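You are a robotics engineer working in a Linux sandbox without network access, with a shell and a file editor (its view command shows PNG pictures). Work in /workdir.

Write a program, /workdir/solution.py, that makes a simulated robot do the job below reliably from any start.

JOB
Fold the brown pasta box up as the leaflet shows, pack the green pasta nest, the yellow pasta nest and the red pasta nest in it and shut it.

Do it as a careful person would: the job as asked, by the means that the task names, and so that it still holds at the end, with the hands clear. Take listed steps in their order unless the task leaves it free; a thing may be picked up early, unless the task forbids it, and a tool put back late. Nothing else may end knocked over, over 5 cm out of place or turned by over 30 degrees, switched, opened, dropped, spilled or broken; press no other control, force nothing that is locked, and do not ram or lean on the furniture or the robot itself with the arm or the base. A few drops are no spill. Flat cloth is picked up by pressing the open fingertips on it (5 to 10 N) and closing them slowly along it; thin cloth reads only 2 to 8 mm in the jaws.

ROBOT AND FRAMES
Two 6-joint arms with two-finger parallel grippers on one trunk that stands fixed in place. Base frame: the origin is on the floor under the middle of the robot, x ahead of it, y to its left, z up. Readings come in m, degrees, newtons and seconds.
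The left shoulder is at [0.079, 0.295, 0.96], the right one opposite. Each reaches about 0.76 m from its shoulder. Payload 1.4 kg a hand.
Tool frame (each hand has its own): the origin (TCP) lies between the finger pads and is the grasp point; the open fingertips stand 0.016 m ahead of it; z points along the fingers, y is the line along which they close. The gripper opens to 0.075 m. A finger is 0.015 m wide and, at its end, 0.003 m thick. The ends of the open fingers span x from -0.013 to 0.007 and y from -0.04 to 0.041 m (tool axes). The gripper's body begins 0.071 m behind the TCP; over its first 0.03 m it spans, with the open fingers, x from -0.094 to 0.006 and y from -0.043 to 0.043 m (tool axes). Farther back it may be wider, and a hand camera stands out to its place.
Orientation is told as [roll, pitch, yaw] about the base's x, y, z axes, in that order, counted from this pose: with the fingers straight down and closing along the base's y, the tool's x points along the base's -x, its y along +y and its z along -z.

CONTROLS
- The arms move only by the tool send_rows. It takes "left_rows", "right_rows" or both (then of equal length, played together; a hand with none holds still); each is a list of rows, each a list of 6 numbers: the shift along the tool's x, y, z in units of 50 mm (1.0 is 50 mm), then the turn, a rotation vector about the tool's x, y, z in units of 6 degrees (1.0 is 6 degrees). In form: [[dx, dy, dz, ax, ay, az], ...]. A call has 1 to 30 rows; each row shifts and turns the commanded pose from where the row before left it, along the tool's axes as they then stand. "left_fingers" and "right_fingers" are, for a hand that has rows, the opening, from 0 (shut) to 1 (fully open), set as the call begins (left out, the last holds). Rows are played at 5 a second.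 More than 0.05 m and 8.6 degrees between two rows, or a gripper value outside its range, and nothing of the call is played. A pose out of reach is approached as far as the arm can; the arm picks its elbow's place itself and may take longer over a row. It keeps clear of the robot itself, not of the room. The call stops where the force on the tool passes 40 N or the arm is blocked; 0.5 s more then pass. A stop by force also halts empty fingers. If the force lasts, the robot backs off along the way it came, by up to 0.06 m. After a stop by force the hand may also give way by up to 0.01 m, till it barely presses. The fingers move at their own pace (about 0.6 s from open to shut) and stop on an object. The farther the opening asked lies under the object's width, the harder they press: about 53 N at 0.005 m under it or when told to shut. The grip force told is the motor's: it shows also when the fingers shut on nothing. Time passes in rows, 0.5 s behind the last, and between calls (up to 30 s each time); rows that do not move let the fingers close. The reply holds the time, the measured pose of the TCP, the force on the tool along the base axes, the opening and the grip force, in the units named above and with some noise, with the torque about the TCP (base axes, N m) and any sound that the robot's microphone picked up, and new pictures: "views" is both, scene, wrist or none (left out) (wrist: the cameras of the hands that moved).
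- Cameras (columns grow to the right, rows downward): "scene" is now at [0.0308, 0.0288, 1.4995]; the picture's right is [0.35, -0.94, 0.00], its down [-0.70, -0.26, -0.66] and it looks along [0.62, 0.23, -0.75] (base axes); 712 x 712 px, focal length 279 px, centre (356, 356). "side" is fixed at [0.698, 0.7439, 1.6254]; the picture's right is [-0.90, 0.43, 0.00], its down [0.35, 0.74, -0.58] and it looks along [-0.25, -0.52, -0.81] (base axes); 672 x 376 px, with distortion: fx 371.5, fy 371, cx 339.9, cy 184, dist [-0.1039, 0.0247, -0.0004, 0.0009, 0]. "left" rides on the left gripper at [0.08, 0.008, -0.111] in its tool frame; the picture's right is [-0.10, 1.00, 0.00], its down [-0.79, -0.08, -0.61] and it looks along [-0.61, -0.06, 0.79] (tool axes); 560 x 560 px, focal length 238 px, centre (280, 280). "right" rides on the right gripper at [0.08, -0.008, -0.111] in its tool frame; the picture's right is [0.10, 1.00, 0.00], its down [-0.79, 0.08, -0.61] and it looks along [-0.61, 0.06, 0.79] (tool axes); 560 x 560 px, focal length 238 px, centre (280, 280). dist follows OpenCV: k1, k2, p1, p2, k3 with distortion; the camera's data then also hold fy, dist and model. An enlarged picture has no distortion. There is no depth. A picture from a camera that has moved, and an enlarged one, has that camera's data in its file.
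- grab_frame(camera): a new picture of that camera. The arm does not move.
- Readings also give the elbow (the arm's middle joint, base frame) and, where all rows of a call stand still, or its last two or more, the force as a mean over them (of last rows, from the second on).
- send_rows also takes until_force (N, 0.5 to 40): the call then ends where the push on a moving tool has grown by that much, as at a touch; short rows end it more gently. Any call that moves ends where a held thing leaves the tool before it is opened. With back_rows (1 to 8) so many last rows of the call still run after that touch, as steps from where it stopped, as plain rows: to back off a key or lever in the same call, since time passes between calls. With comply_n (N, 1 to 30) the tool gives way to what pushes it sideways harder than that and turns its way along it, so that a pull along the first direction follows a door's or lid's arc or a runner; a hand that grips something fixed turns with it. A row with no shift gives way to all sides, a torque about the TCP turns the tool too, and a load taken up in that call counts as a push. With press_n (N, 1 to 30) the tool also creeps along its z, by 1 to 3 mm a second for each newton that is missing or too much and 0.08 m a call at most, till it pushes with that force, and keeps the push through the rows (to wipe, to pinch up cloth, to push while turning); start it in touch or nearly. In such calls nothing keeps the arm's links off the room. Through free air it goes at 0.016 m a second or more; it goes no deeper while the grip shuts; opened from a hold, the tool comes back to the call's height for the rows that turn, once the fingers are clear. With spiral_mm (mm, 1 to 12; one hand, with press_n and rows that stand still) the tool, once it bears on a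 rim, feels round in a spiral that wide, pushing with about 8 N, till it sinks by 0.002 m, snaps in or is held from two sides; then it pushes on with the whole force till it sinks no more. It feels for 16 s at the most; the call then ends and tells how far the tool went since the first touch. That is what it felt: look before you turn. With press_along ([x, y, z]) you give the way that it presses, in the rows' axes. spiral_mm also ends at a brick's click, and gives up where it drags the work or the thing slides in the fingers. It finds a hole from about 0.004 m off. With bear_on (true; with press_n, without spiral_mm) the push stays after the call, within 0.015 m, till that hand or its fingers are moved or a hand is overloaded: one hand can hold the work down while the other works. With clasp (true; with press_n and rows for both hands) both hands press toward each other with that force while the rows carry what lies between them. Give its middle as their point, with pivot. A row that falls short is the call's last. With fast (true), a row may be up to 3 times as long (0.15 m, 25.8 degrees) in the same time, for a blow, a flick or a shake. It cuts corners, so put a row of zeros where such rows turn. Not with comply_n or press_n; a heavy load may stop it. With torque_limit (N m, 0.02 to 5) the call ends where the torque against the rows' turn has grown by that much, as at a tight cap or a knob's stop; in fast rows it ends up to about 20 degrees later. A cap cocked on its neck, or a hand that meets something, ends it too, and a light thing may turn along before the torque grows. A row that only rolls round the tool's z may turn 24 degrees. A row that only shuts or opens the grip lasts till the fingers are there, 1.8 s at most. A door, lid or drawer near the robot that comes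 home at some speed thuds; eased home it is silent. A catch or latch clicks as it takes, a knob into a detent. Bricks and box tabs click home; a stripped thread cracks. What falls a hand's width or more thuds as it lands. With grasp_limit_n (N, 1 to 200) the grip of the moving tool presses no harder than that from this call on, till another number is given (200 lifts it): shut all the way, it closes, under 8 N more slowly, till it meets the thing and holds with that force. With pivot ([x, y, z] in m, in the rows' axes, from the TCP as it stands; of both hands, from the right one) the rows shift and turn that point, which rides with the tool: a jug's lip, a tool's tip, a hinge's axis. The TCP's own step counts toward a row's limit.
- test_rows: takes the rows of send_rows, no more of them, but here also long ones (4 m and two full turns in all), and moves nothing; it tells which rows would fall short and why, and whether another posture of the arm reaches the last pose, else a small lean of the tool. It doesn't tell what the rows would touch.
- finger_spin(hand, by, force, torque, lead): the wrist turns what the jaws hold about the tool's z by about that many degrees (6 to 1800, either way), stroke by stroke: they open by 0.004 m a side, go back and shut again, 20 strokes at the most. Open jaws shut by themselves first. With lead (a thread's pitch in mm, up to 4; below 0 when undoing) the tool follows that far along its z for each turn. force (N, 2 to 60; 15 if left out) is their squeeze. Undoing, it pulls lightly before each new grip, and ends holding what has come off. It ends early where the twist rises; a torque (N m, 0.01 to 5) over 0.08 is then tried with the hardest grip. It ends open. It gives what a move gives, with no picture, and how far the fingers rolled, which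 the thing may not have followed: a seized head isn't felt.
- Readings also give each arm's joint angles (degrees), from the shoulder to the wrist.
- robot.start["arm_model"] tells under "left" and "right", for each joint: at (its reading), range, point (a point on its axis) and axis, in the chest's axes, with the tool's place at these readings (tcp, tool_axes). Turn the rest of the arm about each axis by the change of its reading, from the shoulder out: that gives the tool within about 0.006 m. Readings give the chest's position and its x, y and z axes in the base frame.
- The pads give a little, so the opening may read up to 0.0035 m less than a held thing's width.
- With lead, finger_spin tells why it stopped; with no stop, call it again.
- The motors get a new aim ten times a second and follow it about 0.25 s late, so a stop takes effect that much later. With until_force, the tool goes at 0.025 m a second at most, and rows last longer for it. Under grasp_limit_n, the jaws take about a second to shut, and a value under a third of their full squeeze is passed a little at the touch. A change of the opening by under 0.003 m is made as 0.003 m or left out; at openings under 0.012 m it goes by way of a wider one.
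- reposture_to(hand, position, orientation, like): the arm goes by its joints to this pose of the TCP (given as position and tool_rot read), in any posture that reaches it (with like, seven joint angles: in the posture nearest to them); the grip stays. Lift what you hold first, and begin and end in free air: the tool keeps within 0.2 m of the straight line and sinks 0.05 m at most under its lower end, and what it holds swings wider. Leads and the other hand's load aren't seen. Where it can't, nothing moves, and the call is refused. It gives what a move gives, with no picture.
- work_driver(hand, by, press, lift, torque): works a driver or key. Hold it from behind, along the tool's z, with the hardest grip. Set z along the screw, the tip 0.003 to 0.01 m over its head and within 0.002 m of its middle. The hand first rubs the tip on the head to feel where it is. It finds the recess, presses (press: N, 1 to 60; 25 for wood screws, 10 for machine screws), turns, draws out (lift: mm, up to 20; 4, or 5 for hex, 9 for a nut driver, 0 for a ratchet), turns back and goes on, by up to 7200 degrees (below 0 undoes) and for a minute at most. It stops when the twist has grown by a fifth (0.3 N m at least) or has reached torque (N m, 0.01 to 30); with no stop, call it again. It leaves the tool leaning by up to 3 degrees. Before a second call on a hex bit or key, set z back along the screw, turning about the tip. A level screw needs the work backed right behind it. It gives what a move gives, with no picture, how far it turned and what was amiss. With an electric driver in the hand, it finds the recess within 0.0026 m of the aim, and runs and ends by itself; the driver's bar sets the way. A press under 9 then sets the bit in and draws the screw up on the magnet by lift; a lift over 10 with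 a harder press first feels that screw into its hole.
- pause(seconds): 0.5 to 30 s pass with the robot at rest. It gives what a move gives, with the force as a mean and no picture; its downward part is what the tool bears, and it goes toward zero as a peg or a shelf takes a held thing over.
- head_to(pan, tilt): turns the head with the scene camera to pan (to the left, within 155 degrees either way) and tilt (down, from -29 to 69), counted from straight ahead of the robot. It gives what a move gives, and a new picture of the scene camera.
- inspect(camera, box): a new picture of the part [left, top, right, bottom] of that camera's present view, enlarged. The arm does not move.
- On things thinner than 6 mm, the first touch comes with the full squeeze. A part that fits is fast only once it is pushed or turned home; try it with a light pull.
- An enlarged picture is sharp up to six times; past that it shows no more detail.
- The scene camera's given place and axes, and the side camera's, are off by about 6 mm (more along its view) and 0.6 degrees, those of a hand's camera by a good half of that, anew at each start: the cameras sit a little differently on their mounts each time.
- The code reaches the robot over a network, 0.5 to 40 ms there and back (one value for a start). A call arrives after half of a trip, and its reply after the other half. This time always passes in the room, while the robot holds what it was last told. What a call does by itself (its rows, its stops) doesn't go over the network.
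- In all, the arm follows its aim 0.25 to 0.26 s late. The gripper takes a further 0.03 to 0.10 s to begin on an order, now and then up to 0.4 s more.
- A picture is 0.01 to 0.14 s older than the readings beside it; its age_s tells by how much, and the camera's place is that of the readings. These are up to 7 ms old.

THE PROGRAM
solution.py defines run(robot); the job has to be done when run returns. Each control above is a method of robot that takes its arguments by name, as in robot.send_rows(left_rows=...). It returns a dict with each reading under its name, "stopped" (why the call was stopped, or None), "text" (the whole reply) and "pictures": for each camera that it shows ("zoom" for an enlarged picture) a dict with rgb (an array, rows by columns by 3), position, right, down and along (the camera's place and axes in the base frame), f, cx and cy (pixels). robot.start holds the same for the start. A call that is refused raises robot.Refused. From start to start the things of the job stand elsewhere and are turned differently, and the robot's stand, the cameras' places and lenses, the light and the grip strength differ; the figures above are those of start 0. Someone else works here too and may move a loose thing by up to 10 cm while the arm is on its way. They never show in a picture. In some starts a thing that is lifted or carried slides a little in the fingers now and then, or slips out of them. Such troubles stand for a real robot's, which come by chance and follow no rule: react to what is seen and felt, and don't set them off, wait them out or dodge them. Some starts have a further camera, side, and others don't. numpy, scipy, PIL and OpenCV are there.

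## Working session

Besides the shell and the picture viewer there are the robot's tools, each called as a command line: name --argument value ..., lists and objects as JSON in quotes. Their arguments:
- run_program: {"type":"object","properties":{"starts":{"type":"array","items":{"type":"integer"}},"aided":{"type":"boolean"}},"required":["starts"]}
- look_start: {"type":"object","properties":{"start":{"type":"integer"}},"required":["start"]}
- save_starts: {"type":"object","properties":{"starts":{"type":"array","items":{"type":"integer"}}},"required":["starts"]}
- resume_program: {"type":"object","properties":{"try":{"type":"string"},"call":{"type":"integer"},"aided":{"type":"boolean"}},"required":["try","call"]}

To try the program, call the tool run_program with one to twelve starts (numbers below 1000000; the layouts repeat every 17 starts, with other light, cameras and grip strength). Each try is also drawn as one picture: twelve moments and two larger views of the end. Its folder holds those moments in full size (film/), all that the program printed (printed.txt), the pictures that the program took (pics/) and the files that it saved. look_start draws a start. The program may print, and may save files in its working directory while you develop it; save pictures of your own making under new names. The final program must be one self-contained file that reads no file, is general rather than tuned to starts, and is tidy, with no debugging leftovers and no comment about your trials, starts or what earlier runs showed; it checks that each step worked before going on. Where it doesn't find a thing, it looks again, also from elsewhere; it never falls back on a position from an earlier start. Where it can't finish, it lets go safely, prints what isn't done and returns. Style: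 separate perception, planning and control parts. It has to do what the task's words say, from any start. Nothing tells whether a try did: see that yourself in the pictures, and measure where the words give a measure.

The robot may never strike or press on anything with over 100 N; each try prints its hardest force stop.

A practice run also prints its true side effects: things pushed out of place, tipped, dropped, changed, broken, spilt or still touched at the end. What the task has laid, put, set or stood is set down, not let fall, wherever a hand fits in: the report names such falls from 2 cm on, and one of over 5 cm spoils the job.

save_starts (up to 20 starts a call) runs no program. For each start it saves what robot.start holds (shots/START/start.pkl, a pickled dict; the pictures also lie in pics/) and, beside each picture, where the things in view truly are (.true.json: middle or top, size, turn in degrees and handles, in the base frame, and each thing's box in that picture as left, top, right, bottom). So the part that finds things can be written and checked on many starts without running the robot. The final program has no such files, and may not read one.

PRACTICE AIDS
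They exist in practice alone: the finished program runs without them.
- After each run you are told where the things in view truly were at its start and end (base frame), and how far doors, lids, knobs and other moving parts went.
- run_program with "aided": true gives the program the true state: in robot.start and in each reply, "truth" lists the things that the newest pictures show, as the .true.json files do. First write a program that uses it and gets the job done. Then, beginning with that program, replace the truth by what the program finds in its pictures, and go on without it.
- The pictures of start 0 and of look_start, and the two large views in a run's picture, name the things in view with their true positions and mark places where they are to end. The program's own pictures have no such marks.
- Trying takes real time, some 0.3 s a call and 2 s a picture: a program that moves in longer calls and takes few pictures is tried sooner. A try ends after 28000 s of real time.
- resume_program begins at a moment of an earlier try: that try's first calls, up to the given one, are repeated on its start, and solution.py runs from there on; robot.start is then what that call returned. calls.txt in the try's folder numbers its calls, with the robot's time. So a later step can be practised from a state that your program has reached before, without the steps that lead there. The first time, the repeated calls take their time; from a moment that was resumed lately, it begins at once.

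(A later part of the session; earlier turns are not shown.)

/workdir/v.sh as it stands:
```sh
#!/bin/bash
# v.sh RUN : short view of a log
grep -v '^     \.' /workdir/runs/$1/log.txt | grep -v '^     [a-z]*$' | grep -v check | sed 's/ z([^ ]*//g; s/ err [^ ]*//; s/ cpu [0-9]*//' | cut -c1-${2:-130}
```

run_program --starts '[14,17,11,24]' --aided true

```text
start 14: the program ran to its end; ended at 1038 s after 496 calls; force stops 0; side effects: none; picture: runs/064_start14/film.png
truly, at the start (base frame, m): brown pasta box middle [0.286, 0.175, 0.751], turned 45.0 degrees; green pasta nest middle [0.429, -0.101, 0.771], turned -59.0 degrees; brown pasta box inside top [0.285, 0.176, 0.753], turned 45.0 degrees; yellow pasta nest middle [0.506, -0.055, 0.771], turned -9.0 degrees; red pasta nest middle [0.583, -0.008, 0.771], turned 41.0 degrees; brown pasta box front wall middle [0.357, 0.104, 0.751], turned to -0.0 degrees (shut 90.0, open 0.0); brown pasta box wall top middle [0.377, 0.084, 0.751], turned to -0.0 degrees (shut 90.0, open 0.0); brown pasta box left side middle [0.204, 0.093, 0.751], turned to 0.0 degrees (shut 90.0, open 0.0); brown pasta box back wall middle [0.215, 0.246, 0.751], turned to -0.0 degrees (shut 90.0, open 0.0); brown pasta box right side middle [0.368, 0.257, 0.751], turned to 0.0 degrees (shut 90.0, open 0.0); brown pasta box inner wall middle [0.396, 0.065, 0.751], turned to 0.0 degrees (shut 90.0, open 0.0); brown pasta box left front ear middle [0.277, 0.021, 0.751], turned to -0.0 degrees (shut 90.0, open 0.0); brown pasta box right front ear middle [0.44, 0.184, 0.751], turned to -0.0 degrees (shut 90.0, open 0.0); brown pasta box left back ear middle [0.134, 0.164, 0.751], turned to 0.0 degrees (shut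 90.0, open 0.0); brown pasta box right back ear middle [0.297, 0.327, 0.751], turned to 0.0 degrees (shut 90.0, open 0.0); brown pasta box lid middle [0.147, 0.314, 0.751], turned to 0.0 degrees (shut 90.0, open 0.0)
truly, at the end (base frame, m): brown pasta box middle [0.375, 0.237, 0.751], turned 58.0 degrees; green pasta nest middle [0.429, -0.101, 0.771], turned -59.0 degrees; brown pasta box inside top [0.374, 0.238, 0.753], turned 58.0 degrees; yellow pasta nest middle [0.506, -0.055, 0.771], turned -9.0 degrees; red pasta nest middle [0.583, -0.008, 0.771], turned 41.0 degrees; brown pasta box right back ear middle [0.357, 0.34, 0.785], turned to 94.2 degrees (shut 90.0, open 0.0); box leaflet middle [0.381, 0.572, 0.883], turned -40.0 degrees; brown pasta box right side middle [0.43, 0.323, 0.773], turned to 64.6 degrees (shut 90.0, open 0.0); brown pasta box right lid wing middle [0.263, 0.433, 0.755], turned to 0.1 degrees (shut 90.0, open 0.0); brown pasta box back wall middle [0.29, 0.291, 0.752], turned to 1.9 degrees (shut 90.0, open 0.0); brown pasta box left back ear middle [0.272, 0.211, 0.785], turned to 90.1 degrees (shut 90.0, open 0.0); brown pasta box lid middle [0.21, 0.342, 0.755], turned to -0.8 degrees (shut 90.0, open 0.0); brown pasta box right front ear middle [0.48, 0.26, 0.786], turned to 84.2 degrees (shut 90.0, open 0.0); brown pasta box lid flap middle [0.133, 0.391, 0.756], turned to -0.0 degrees (shut 90.0, open 0.0); brown pasta box left side middle [0.321, 0.151, 0.773], turned to 64.8 degrees (shut 90.0, open 0.0); brown pasta box left front ear middle [0.399, 0.133, 0.786], turned to 84.8 degrees (shut 90.0, open 0.0)
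truly, parts that move: brown pasta box front wall turns from 90 (shut) to 0 (open) degrees: -0 at the start, -0 to 93.3 on the way, 12.6 at the end; brown pasta box wall top turns from 90 (shut) to 0 (open) degrees: -0 at the start, -0.1 to 98.4 on the way, 77.2 at the end; brown pasta box left side turns from 90 (shut) to 0 (open) degrees: 0 at the start, 0 to 136.3 on the way, 64.8 at the end; brown pasta box back wall turns from 90 (shut) to 0 (open) degrees: -0 at the start, -0.2 to 2.2 on the way, 1.9 at the end; brown pasta box right side turns from 90 (shut) to 0 (open) degrees: 0 at the start, 0 to 136.3 on the way, 64.6 at the end; brown pasta box inner wall turns from 90 (shut) to 0 (open) degrees: 0 at the start, -1.3 to 111 on the way, 94.7 at the end; brown pasta box left front ear turns from 90 (shut) to 0 (open) degrees: -0 at the start, -3.8 to 136.7 on the way, 84.8 at the end; brown pasta box right front ear turns from 90 (shut) to 0 (open) degrees: -0 at the start, -3.8 to 132.5 on the way, 84.2 at the end

start 17: the program ran to its end; ended at 448 s after 201 calls; force stops 0; side effects: none; picture: runs/064_start17/film.png
truly, at the start (base frame, m): brown pasta box middle [0.428, 0.175, 0.751], turned 45.0 degrees; green pasta nest middle [0.567, -0.109, 0.771], turned -49.0 degrees; brown pasta box inside top [0.426, 0.176, 0.753], turned 45.0 degrees; yellow pasta nest middle [0.636, -0.05, 0.771], turned 1.0 degrees; red pasta nest middle [0.704, 0.008, 0.771], turned 51.0 degrees; brown pasta box back wall middle [0.356, 0.246, 0.751], turned to -0.0 degrees (shut 90.0, open 0.0); brown pasta box left back ear middle [0.275, 0.164, 0.751], turned to 0.0 degrees (shut 90.0, open 0.0); brown pasta box lid middle [0.289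, 0.314, 0.751], turned to 0.0 degrees (shut 90.0, open 0.0); brown pasta box left lid wing middle [0.212, 0.241, 0.751], turned to 0.0 degrees (shut 90.0, open 0.0); brown pasta box left side middle [0.346, 0.093, 0.751], turned to 0.0 degrees (shut 90.0, open 0.0); brown pasta box right back ear middle [0.438, 0.328, 0.751], turned to 0.0 degrees (shut 90.0, open 0.0); brown pasta box right lid wing middle [0.361, 0.39, 0.751], turned to 0.0 degrees (shut 90.0, open 0.0); brown pasta box lid flap middle [0.224, 0.378, 0.751], turned to 0.0 degrees (shut 90.0, open 0.0); brown pasta box right side middle [0.509, 0.257, 0.751], turned to 0.0 degrees (shut 90.0, open 0.0); brown pasta box front wall middle [0.499, 0.104, 0.751], turned to -0.0 degrees (shut 90.0, open 0.0); brown pasta box left front ear middle [0.418, 0.021, 0.751], turned to -0.0 degrees (shut 90.0, open 0.0)
truly, at the end (base frame, m): brown pasta box middle [0.366, 0.18, 0.752], turned 31.0 degrees; green pasta nest middle [0.567, -0.109, 0.771], turned -49.0 degrees; brown pasta box inside top [0.365, 0.181, 0.753], turned 31.0 degrees; yellow pasta nest middle [0.636, -0.05, 0.771], turned 1.0 degrees; red pasta nest middle [0.704, 0.008, 0.771], turned 51.0 degrees; brown pasta box right back ear middle [0.392, 0.28, 0.783], turned to 91.2 degrees (shut 90.0, open 0.0); brown pasta box right lid wing middle [0.355, 0.405, 0.752], turned to 0.0 degrees (shut 90.0, open 0.0); brown pasta box lid middle [0.266, 0.349, 0.751], turned to 0.0 degrees (shut 90.0, open 0.0); brown pasta box back wall middle [0.315, 0.267, 0.752], turned to -0.0 degrees (shut 90.0, open 0.0); brown pasta box lid flap middle [0.219, 0.427, 0.752], turned to 0.0 degrees (shut 90.0, open 0.0); brown pasta box left back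 ear middle [0.269, 0.206, 0.781], turned to 93.5 degrees (shut 90.0, open 0.0); brown pasta box right side middle [0.451, 0.231, 0.774], turned to 71.4 degrees (shut 90.0, open 0.0); brown pasta box left lid wing middle [0.174, 0.298, 0.752], turned to 0.1 degrees (shut 90.0, open 0.0); box leaflet middle [0.534, 0.576, 0.883], turned -62.0 degrees; brown pasta box left side middle [0.283, 0.131, 0.775], turned to 77.9 degrees (shut 90.0, open 0.0); brown pasta box right front ear middle [0.468, 0.149, 0.783], turned to 79.2 degrees (shut 90.0, open 0.0)
truly, parts that move: brown pasta box back wall turns from 90 (shut) to 0 (open) degrees: -0 at the start, -0.1 to -0 on the way, -0 at the end; brown pasta box left back ear turns from 90 (shut) to 0 (open) degrees: 0 at the start, -1.8 to 161.6 on the way, 93.5 at the end; brown pasta box lid turns from 90 (shut) to 0 (open) degrees: 0 at the start, 0 to 0.1 on the way, 0 at the end; brown pasta box left lid wing turns from 90 (shut) to 0 (open) degrees: 0 at the start, 0 to 0.1 on the way, 0.1 at the end; brown pasta box left side turns from 90 (shut) to 0 (open) degrees: 0 at the start, 0 to 135.3 on the way, 77.9 at the end; brown pasta box right back ear turns from 90 (shut) to 0 (open) degrees: 0 at the start, -3.2 to 158.2 on the way, 91.2 at the end; brown pasta box right lid wing turns from 90 (shut) to 0 (open) degrees: 0 at the start, 0 to 0 on the way, 0 at the end; brown pasta box lid flap turns from 90 (shut) to 0 (open) degrees: 0 at the start, 0 to 0 on the way, 0 at the end

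start 11: the program ran to its end; ended at 869 s after 454 calls; force stops 0; side effects: none; picture: runs/064_start11/film.png
truly, at the start (base frame, m): brown pasta box middle [0.476, 0.171, 0.751], turned 0.0 degrees; green pasta nest middle [0.417, -0.15, 0.771], turned -93.0 degrees; brown pasta box inside top [0.476, 0.173, 0.753], turned 0.0 degrees; yellow pasta nest middle [0.507, -0.155, 0.771], turned -43.0 degrees; red pasta nest middle [0.597, -0.161, 0.771], turned 7.0 degrees; brown pasta box left side middle [0.36, 0.171, 0.751], turned to 0.0 degrees (shut 90.0, open 0.0); brown pasta box left back ear middle [0.361, 0.271, 0.751], turned to 0.0 degrees (shut 90.0, open 0.0); brown pasta box left front ear middle [0.36, 0.069, 0.751], turned to -0.0 degrees (shut 90.0, open 0.0); brown pasta box back wall middle [0.476, 0.272, 0.751], turned to -0.0 degrees (shut 90.0, open 0.0); brown pasta box left lid wing middle [0.371, 0.371, 0.751], turned to 0.0 degrees (shut 90.0, open 0.0); brown pasta box front wall middle [0.476, 0.07, 0.751], turned to -0.0 degrees (shut 90.0, open 0.0); brown pasta box wall top middle [0.476, 0.043, 0.751], turned to -0.0 degrees (shut 90.0, open 0.0); brown pasta box lid middle [0.476, 0.367, 0.751], turned to 0.0 degrees (shut 90.0, open 0.0); brown pasta box inner wall middle [0.476, 0.016, 0.751], turned to 0.0 degrees (shut 90.0, open 0.0); brown pasta box right side middle [0.592, 0.171, 0.751], turned to 0.0 degrees (shut 90.0, open 0.0); brown pasta box right back ear middle [0.592, 0.271, 0.751], turned to 0.0 degrees (shut 90.0, open 0.0)
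truly, at the end (base frame, m): brown pasta box middle [0.45, 0.089, 0.752], turned -2.0 degrees; green pasta nest middle [0.417, -0.15, 0.771], turned -93.0 degrees; brown pasta box inside top [0.45, 0.091, 0.753], turned -2.0 degrees; yellow pasta nest middle [0.507, -0.155, 0.771], turned -43.0 degrees; red pasta nest middle [0.597, -0.161, 0.771], turned 7.0 degrees; brown pasta box left lid wing middle [0.352, 0.292, 0.752], turned to 0.2 degrees (shut 90.0, open 0.0); brown pasta box lid flap middle [0.46, 0.376, 0.752], turned to 0.0 degrees (shut 90.0, open 0.0); brown pasta box left back ear middle [0.373, 0.165, 0.786], turned to 90.4 degrees (shut 90.0, open 0.0); brown pasta box lid middle [0.457, 0.285, 0.751], turned to 0.0 degrees (shut 90.0, open 0.0); brown pasta box back wall middle [0.454, 0.19, 0.752], turned to -0.0 degrees (shut 90.0, open 0.0); brown pasta box right lid wing middle [0.562, 0.285, 0.752], turned to 0.1 degrees (shut 90.0, open 0.0); brown pasta box left side middle [0.347, 0.093, 0.772], turned to 60.1 degrees (shut 90.0, open 0.0); brown pasta box right back ear middle [0.533, 0.158, 0.786], turned to 92.7 degrees (shut 90.0, open 0.0); pasta board middle [0.507, -0.155, 0.754], turned -93.0 degrees
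truly, parts that move: brown pasta box left side turns from 90 (shut) to 0 (open) degrees: 0 at the start, 0 to 128.2 on the way, 60.1 at the end; brown pasta box left back ear turns from 90 (shut) to 0 (open) degrees: 0 at the start, 0 to 157.2 on the way, 90.4 at the end; brown pasta box left front ear turns from 90 (shut) to 0 (open) degrees: -0 at the start, -0 to 135.7 on the way, 84.6 at the end; brown pasta box back wall turns from 90 (shut) to 0 (open) degrees: -0 at the start, -0.3 to 2.8 on the way, -0 at the end; brown pasta box left lid wing turns from 90 (shut) to 0 (open) degrees: 0 at the start, 0 to 0.2 on the way, 0.2 at the end; brown pasta box front wall turns from 90 (shut) to 0 (open) degrees: -0 at the start, -0.1 to 92.7 on the way, 10.6 at the end; brown pasta box wall top turns from 90 (shut) to 0 (open) degrees: -0 at the start, -0 to 97.4 on the way, 68.7 at the end; brown pasta box lid turns from 90 (shut) to 0 (open) degrees: 0 at the start, 0 to 0.3 on the way, 0 at the end

start 24: the program ran to its end; ended at 433 s after 194 calls; force stops 0; side effects: none; picture: runs/064_start24/film.png
truly, at the start (base frame, m): brown pasta box middle [0.463, 0.14, 0.751], turned 45.0 degrees; green pasta nest middle [0.604, -0.176, 0.771], turned -36.0 degrees; brown pasta box inside top [0.462, 0.141, 0.753], turned 45.0 degrees; yellow pasta nest middle [0.657, -0.103, 0.771], turned 14.0 degrees; red pasta nest middle [0.711, -0.031, 0.771], turned 64.0 degrees; brown pasta box back wall middle [0.392, 0.211, 0.751], turned to -0.0 degrees (shut 90.0, open 0.0); brown pasta box left back ear middle [0.31, 0.129, 0.751], turned to 0.0 degrees (shut 90.0, open 0.0); brown pasta box lid middle [0.324, 0.278, 0.751], turned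 to 0.0 degrees (shut 90.0, open 0.0); brown pasta box left lid wing middle [0.248, 0.206, 0.751], turned to 0.0 degrees (shut 90.0, open 0.0); brown pasta box left side middle [0.381, 0.058, 0.751], turned to 0.0 degrees (shut 90.0, open 0.0); brown pasta box right back ear middle [0.474, 0.292, 0.751], turned to 0.0 degrees (shut 90.0, open 0.0); brown pasta box right lid wing middle [0.396, 0.355, 0.751], turned to 0.0 degrees (shut 90.0, open 0.0); brown pasta box lid flap middle [0.26, 0.343, 0.751], turned to 0.0 degrees (shut 90.0, open 0.0); brown pasta box right side middle [0.545, 0.221, 0.751], turned to 0.0 degrees (shut 90.0, open 0.0); brown pasta box front wall middle [0.534, 0.068, 0.751], turned to -0.0 degrees (shut 90.0, open 0.0); brown pasta box left front ear middle [0.454, -0.015, 0.751], turned to -0.0 degrees (shut 90.0, open 0.0)
truly, at the end (base frame, m): brown pasta box middle [0.424, 0.214, 0.752], turned 45.0 degrees; green pasta nest middle [0.604, -0.176, 0.771], turned -36.0 degrees; brown pasta box inside top [0.423, 0.215, 0.753], turned 45.0 degrees; yellow pasta nest middle [0.657, -0.103, 0.771], turned 14.0 degrees; red pasta nest middle [0.711, -0.031, 0.771], turned 64.0 degrees; brown pasta box right back ear middle [0.424, 0.318, 0.783], turned to 88.8 degrees (shut 90.0, open 0.0); brown pasta box lid middle [0.286, 0.353, 0.751], turned to 0.1 degrees (shut 90.0, open 0.0); brown pasta box right lid wing middle [0.359, 0.43, 0.752], turned to 0.0 degrees (shut 90.0, open 0.0); brown pasta box left back ear middle [0.32, 0.213, 0.783], turned to 90.8 degrees (shut 90.0, open 0.0); brown pasta box back wall middle [0.353, 0.285, 0.752], turned to -0.1 degrees (shut 90.0, open 0.0); brown pasta box lid flap middle [0.222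, 0.418, 0.751], turned to 0.0 degrees (shut 90.0, open 0.0); brown pasta box right side middle [0.495, 0.284, 0.774], turned to 71.6 degrees (shut 90.0, open 0.0); brown pasta box left lid wing middle [0.209, 0.281, 0.752], turned to 0.1 degrees (shut 90.0, open 0.0); box leaflet middle [0.594, 0.485, 0.883], turned -41.0 degrees; brown pasta box left side middle [0.354, 0.144, 0.774], turned to 70.5 degrees (shut 90.0, open 0.0); brown pasta box right front ear middle [0.532, 0.208, 0.783], turned to 77.2 degrees (shut 90.0, open 0.0)
truly, parts that move: brown pasta box back wall turns from 90 (shut) to 0 (open) degrees: -0 at the start, -0.1 to 0.9 on the way, -0.1 at the end; brown pasta box left back ear turns from 90 (shut) to 0 (open) degrees: 0 at the start, -2 to 157 on the way, 90.8 at the end; brown pasta box lid turns from 90 (shut) to 0 (open) degrees: 0 at the start, 0 to 0.1 on the way, 0.1 at the end; brown pasta box left lid wing turns from 90 (shut) to 0 (open) degrees: 0 at the start, 0 to 0.1 on the way, 0.1 at the end; brown pasta box left side turns from 90 (shut) to 0 (open) degrees: 0 at the start, 0 to 135.3 on the way, 70.5 at the end; brown pasta box right back ear turns from 90 (shut) to 0 (open) degrees: 0 at the start, -2.2 to 153.9 on the way, 88.8 at the end; brown pasta box right lid wing turns from 90 (shut) to 0 (open) degrees: 0 at the start, 0 to 0 on the way, 0 at the end; brown pasta box lid flap turns from 90 (shut) to 0 (open) degrees: 0 at the start, 0 to 0 on the way, 0 at the end
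```

```bash
cd /workdir && ls runs | tail -12 && wc -l src/*.py
```

```text
060_start3
060_start9
061_start0
062_start0
063_start0
063_start14
063_start3
063_start9
064_start11
064_start14
064_start17
064_start24
   128 src/a_math.py
   177 src/b_shapes.py
   147 src/c_arm.py
   278 src/d_vision.py
   125 src/d_w_table.py
    68 src/d_x_calib.py
    98 src/d_y_eyes.py
   437 src/e_plan.py
   222 src/f_steps.py
    81 src/g_rig.py
   260 src/h_hands.py
   225 src/i_job.py
  2246 total
```

```bash
cd /workdir && for n in 17 24; do echo "=== $n"; ./v.sh 064_start$n 200 | tail -25; done
```

```text
=== 17
== 6 the right back ear t=346
  PLAN hold:r0.3 push:l0.1 set:l0.4
  LOOK #176 t=382 q=0.36 l7/0.39 r15/0.38 @400,175,44 []: L=73 R=71 lf=79 rf=79 lb=94 rb=91 stale lf F T I
== 7 the front wall t=382
  PLAN lug:l0.0 360,175 29
  LOOK #187 t=416 q=0.37 l6/0.40 r15/0.38 @368,177,30 []: L=78 R=71 lf=79 rf=79 lb=94 rb=91 stale lf F T I
  PLAN hold:r2.8 nudge:l0.1
  LOOK #201 t=447 q=0.37 l6/0.38 r18/0.27 @369,176,31 []: L=78 R=71 lf=80 rf=79 lb=94 rb=91 T=5 stale lf F T I
CRASH ", line 2152, in work
    self.attempt(self.arrange(functools.partial(ways, **values)), worked)
                 ~~~~~~~~~~~~^^^^^^^^^^^^^^^^^^^^^^^^^^^^^^^^^^^
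  File "solution.py", line 2142, in arrange
    plan, move = self.hands.planner.placing(self.box, ways, good)
                 ~~~~~~~~~~~~~~~~~~~~~~~~~~^^^^^^^^^^^^^^^^^^^^^^
  File "solution.py", line 1192, in placing
    plan, move = self.plan(box, ways), None
                 ~~~~~~~~~^^^^^^^^^^^
  File "solution.py", line 1173, in plan
    holds, *works = ways(box)
                    ~~~~^^^^^
  File "solution.py", line 1551, in top_ways
    return laying_hold(box, FRONT[:1], 'wall top', 110, spots, 19), *[nudge] * (flat.angles['wall top'] < 9), push
                                                                     ~~~~~~~~^~~~~~~~~~~~~~~~~~~~~~~~~~~~~~~
TypeError: can't multiply sequence by non-int of type 'numpy.bool'

=== 24
  PLAN hold:r0.4 push:l1.1 set:l0.1
  LOOK #162 t=347 q=0.31 l8/0.30 r13/0.32 @417,213,45 []: L=70 R=75 lf=79 rf=77 lb=91 rb=-1 stale lf F T I
== 6 the right back ear t=347
  PLAN hold:r0.3 push:l0.1 set:l0.4
  LOOK #179 t=385 q=0.32 l7/0.34 r13/0.38 @417,213,45 []: L=70 R=72 lf=79 rf=77 lb=91 rb=89 stale lf F T I
== 7 the front wall t=385
  PLAN hold:r2.8 nudge:l0.1
  LOOK #194 t=432 q=0.31 l4/0.34 r17/0.33 @418,213,45 []: L=70 R=72 lf=80 rf=77 lb=91 rb=89 F=-1 T=7 stale lf F T I
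CRASH ", line 2152, in work
    self.attempt(self.arrange(functools.partial(ways, **values)), worked)
                 ~~~~~~~~~~~~^^^^^^^^^^^^^^^^^^^^^^^^^^^^^^^^^^^
  File "solution.py", line 2142, in arrange
    plan, move = self.hands.planner.placing(self.box, ways, good)
                 ~~~~~~~~~~~~~~~~~~~~~~~~~~^^^^^^^^^^^^^^^^^^^^^^
  File "solution.py", line 1192, in placing
    plan, move = self.plan(box, ways), None
                 ~~~~~~~~~^^^^^^^^^^^
  File "solution.py", line 1173, in plan
    holds, *works = ways(box)
                    ~~~~^^^^^
  File "solution.py", line 1551, in top_ways
    return laying_hold(box, FRONT[:1], 'wall top', 110, spots, 19), *[nudge] * (flat.angles['wall top'] < 9), push
                                                                     ~~~~~~~~^~~~~~~~~~~~~~~~~~~~~~~~~~~~~~~
TypeError: can't multiply sequence by non-int of type 'numpy.bool'
```

```bash
cd /workdir && for n in 14 11; do echo "=== $n"; ./v.sh 064_start$n 170 | awk '/== 7/{f=1} f' | tail -50; done
```

```text
=== 14
== 7 the front wall t=410
  PLAN lug:l0.1 375,243 60
  LOOK #208 t=456 q=0.37 l5/0.38 r16/0.40 @380,245,60 []: L=79 R=70 lf=78 rf=76 lb=91 rb=95 stale lf F T I
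  PLAN hold:r1.2 nudge:l0.1 push:l0.8
  LOOK #227 t=499 q=0.37 l6/0.39 r15/0.41 @383,245,60 []: L=79 R=70 lf=78 rf=76 lb=91 rb=95 T=49 stale lf F T I
  PLAN hold:l0.6 hoist:r1.0
  LOOK #243 t=534 q=0.33 l5/0.34 r16/0.36 @382,245,60 []: L=76 R=70 lf=78 rf=76 lb=91 rb=95 F=44 T=50 I=1 stale lf F T lw
  PLAN lug:l0.0 382,245 60
  LOOK #254 t=550 q=0.33 l6/0.34 r18/0.35 @377,240,60 []: L=76 R=78 lf=79 rf=76 lb=91 rb=95 F=42 T=47 I=1 stale lf F T lw
  PLAN hold:l0.0 roll:r0.8
  LOOK #290 t=608 q=0.34 l3/0.28 r16/0.41 @378,240,60 [T=17 I=-25]: L=89 R=88 lf=90 rf=90 lb=91 rb=95 F=90 T=70 I=108 stale L lf P lw
  PLAN click:l0.0
  LOOK #300 t=622 q=0.32 l5/0.28 r16/0.41 @378,240,60 [T=18 I=-7]: L=89 R=88 lf=92 rf=90 lb=91 rb=95 F=90 T=70 I=108 stale L lf P lw
  PLAN hold:r0.5 squeeze:l0.0
  LOOK #325 t=661 q=0.20 l16/0.21 r16/0.18 l15/0.21 r16/0.17 l15/0.20 r16/0.18 @379,246,60 [L=8 rf=11 lb=-4 T=58 I=24]: L=79 R=78 lf=90 rf=79 lb=90 rb=94 F=91 T=31 I=64 B
  PLAN click:l0.0
  MISHAP the box is not where it was
  withdraw
  LOOK #332 t=680 q=0.20 l7/0.21 r18/0.22 @379,243,59 [L=7 R=3 rf=15 lb=-5 I=26]: L=78 R=78 lf=92 rf=77 lb=90 rb=94 F=94 T=91 I=64 B=2 stale lf F T lw
  PLAN hold:r0.8 squeeze:l0.2
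  LOOK #349 t=719 q=0.23 l17/0.15 r24/0.20 @370,252,58 [rf=17 lb=-4 I=-12]: L=78 R=78 lf=88 rf=76 lb=90 rb=94 F=20 T=90 I=52 B=2 stale lf F T lw
  REPAIR rf=76 False
  PLAN hold:l0.6 hoist:r0.7
  LOOK #365 t=751 q=0.32 l7/0.20 r18/0.24 @368,252,57 []: L=75 R=74 lf=89 rf=76 lb=90 rb=94 F=42 T=31 I=42 B=2 stale lf F P lw
  PLAN lug:l0.0 368,252 57
  LOOK #376 t=766 q=0.30 l4/0.34 r20/0.31 @366,247,57 [I=-3]: L=75 R=78 lf=89 rf=76 lb=90 rb=94 F=41 T=28 I=42 B=2 D=-1 stale lf F T lw
  PLAN hold:l0.0 roll:r0.8
  LOOK #397 t=804 q=0.33 l30/0.13 r20/0.16 @366,247,57 []: L=68 R=68 lf=84 rf=84 lb=90 rb=94 F=9 T=85 I=85 B=2 stale F T I lw
  PLAN hold:l0.6 hoist:r0.5
  LOOK #414 t=845 q=0.37 l6/0.32 r15/0.28 @367,245,57 []: L=65 R=65 lf=84 rf=84 lb=90 rb=94 F=12 T=80 I=90 B=2 stale F T I lw
  PLAN hold:l0.9 hoist:r1.2
  LOOK #430 t=882 q=0.37 l7/0.33 r14/0.29 @368,244,57 []: L=65 R=65 lf=84 rf=84 lb=90 rb=94 F=13 T=76 I=93 B=2 stale F T I lw
  PLAN hold:l0.6 hoist:r1.2
  LOOK #446 t=914 q=0.37 l4/0.33 r19/0.28 @368,244,57 []: L=65 R=65 lf=84 rf=84 lb=90 rb=94 F=13 T=74 I=95 B=2 stale F T I lw
  PLAN hold:l0.8 hoist:r1.0
  LOOK #462 t=948 q=0.38 l5/0.33 r14/0.28 @368,244,58 []: L=65 R=65 lf=85 rf=84 lb=90 rb=94 F=13 T=72 I=97 B=2 stale F T I lw
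  PLAN hold:l1.4 hoist:r1.2
  LOOK #479 t=993 q=0.38 l5/0.34 r14/0.28 @369,242,57 []: L=65 R=65 lf=85 rf=84 lb=90 rb=94 F=13 T=71 I=98 B=2 D=-1 stale F T I lw
  PLAN hold:l1.6 hoist:r1.0
  LOOK #496 t=1037 q=0.38 l5/0.34 r14/0.28 @372,240,57 []: L=65 R=65 lf=85 rf=84 lb=90 rb=94 F=13 T=71 I=99 B=2 D=-1 stale F T I lw
TROUBLE it does not stay folded
  withdraw
=== 11
== 7 the front wall t=438
  PLAN lug:l0.0 428,172 -18
  LOOK #213 t=460 q=0.38 l3/0.30 r13/0.33 @436,174,-16 []: L=74 R=69 lf=77 rf=77 lb=91 rb=93 stale rf F T I
  PLAN hold:l1.5 nudge:r0.3 push:r0.1
  LOOK #231 t=499 q=0.37 l3/0.34 r10/0.32 @436,173,-16 []: L=74 R=69 lf=77 rf=78 lb=91 rb=93 T=48 stale rf F T I
  PLAN lug:l0.0 436,93 -1
  LOOK #242 t=520 q=0.40 l2/0.29 r9/0.30 @439,92,-2 []: L=74 R=68 lf=76 rf=78 lb=91 rb=93 F=1 T=47 I=1 stale R lf rf F T
  PLAN hold:l0.6 hoist:r0.8
  LOOK #258 t=555 q=0.39 l4/0.33 r12/0.26 @438,91,-1 []: L=71 R=68 lf=76 rf=78 lb=91 rb=93 F=43 T=47 stale R lf rf F T I
  PLAN lug:l0.0 438,91 -1
  LOOK #269 t=571 q=0.39 l3/0.29 r10/0.28 @440,89,-2 []: L=74 R=68 lf=76 rf=78 lb=91 rb=93 F=41 T=47 I=1 stale R lf rf F T
  PLAN lug:l0.0 440,89 -2
  LOOK #280 t=589 q=0.39 l4/0.33 r9/0.34 @441,89,-2 []: L=73 R=78 lf=76 rf=78 lb=90 rb=93 F=40 T=48 I=1 stale R lf rf F T
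  PLAN hold:l0.0 roll:r0.0
   STOP 306 stopped in row 2 (right hand): the held thing left the tool; the commanded pose is now the
  LOOK #317 t=643 q=0.33 l2/0.35 r9/0.35 @440,88,-2 []: L=88 R=89 lf=92 rf=90 lb=90 rb=93 F=88 T=84 I=39 stale R lf rf F T I
  PLAN hold:l0.0 roll:r0.0
  LOOK #338 t=677 q=0.34 l3/0.35 r9/0.35 @440,88,-2 []: L=88 R=89 lf=92 rf=90 lb=90 rb=93 F=89 T=83 I=39 stale R lf rf F T I
  PLAN hold:l0.0 roll:r0.4
  LOOK #359 t=712 q=0.35 l11/0.20 r18/0.14 @441,90,-2 [L=-3]: L=74 R=123 lf=91 rf=90 lb=90 rb=93 F=44 T=88 I=6 stale R lf rf F T I
  PLAN lug:l0.0 441,90 -2
  LOOK #370 t=730 q=0.28 l1/0.21 r10/0.24 @440,89,-3 [rb=-3]: L=74 R=124 lf=86 rf=92 lb=90 rb=93 F=44 T=87 I=5 stale R lf rf F T I
  PLAN hold:l0.0 roll:r0.0
   STOP 391 stopped in row 4 (right hand): the held thing left the tool; the commanded pose is now the
  LOOK #402 t=777 q=0.33 l8/0.20 r32/0.12 @441,90,-2 [rb=-4]: L=74 R=122 lf=85 rf=86 lb=90 rb=93 F=23 T=89 I=36 stale R lf rf F T I
  PLAN hold:l0.7 hoist:r0.8
  LOOK #419 t=811 q=0.38 l6/0.19 r8/0.11 @443,89,-2 [rb=-3 I=-6]: L=72 R=122 lf=80 rf=84 lb=90 rb=93 F=33 T=38 I=48 stale R lf rf F T
  PLAN lug:l0.0 443,89 -2
  LOOK #431 t=829 q=0.39 l3/0.21 r15/0.21 @445,87,-2 [rb=-3 I=-4]: L=74 R=123 lf=79 rf=85 lb=90 rb=93 F=33 T=33 I=48 stale R lf rf F T
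  PLAN hold:l0.0 roll:r0.0
  LOOK #453 t=865 q=0.31 l12/0.10 r44/0.05 @446,88,-2 [rb=-3]: L=60 R=86 lf=90 rf=92 lb=90 rb=93 F=6 T=86 I=80 stale R lf rf F T I
TROUBLE the tabs do not click home
  withdraw
```

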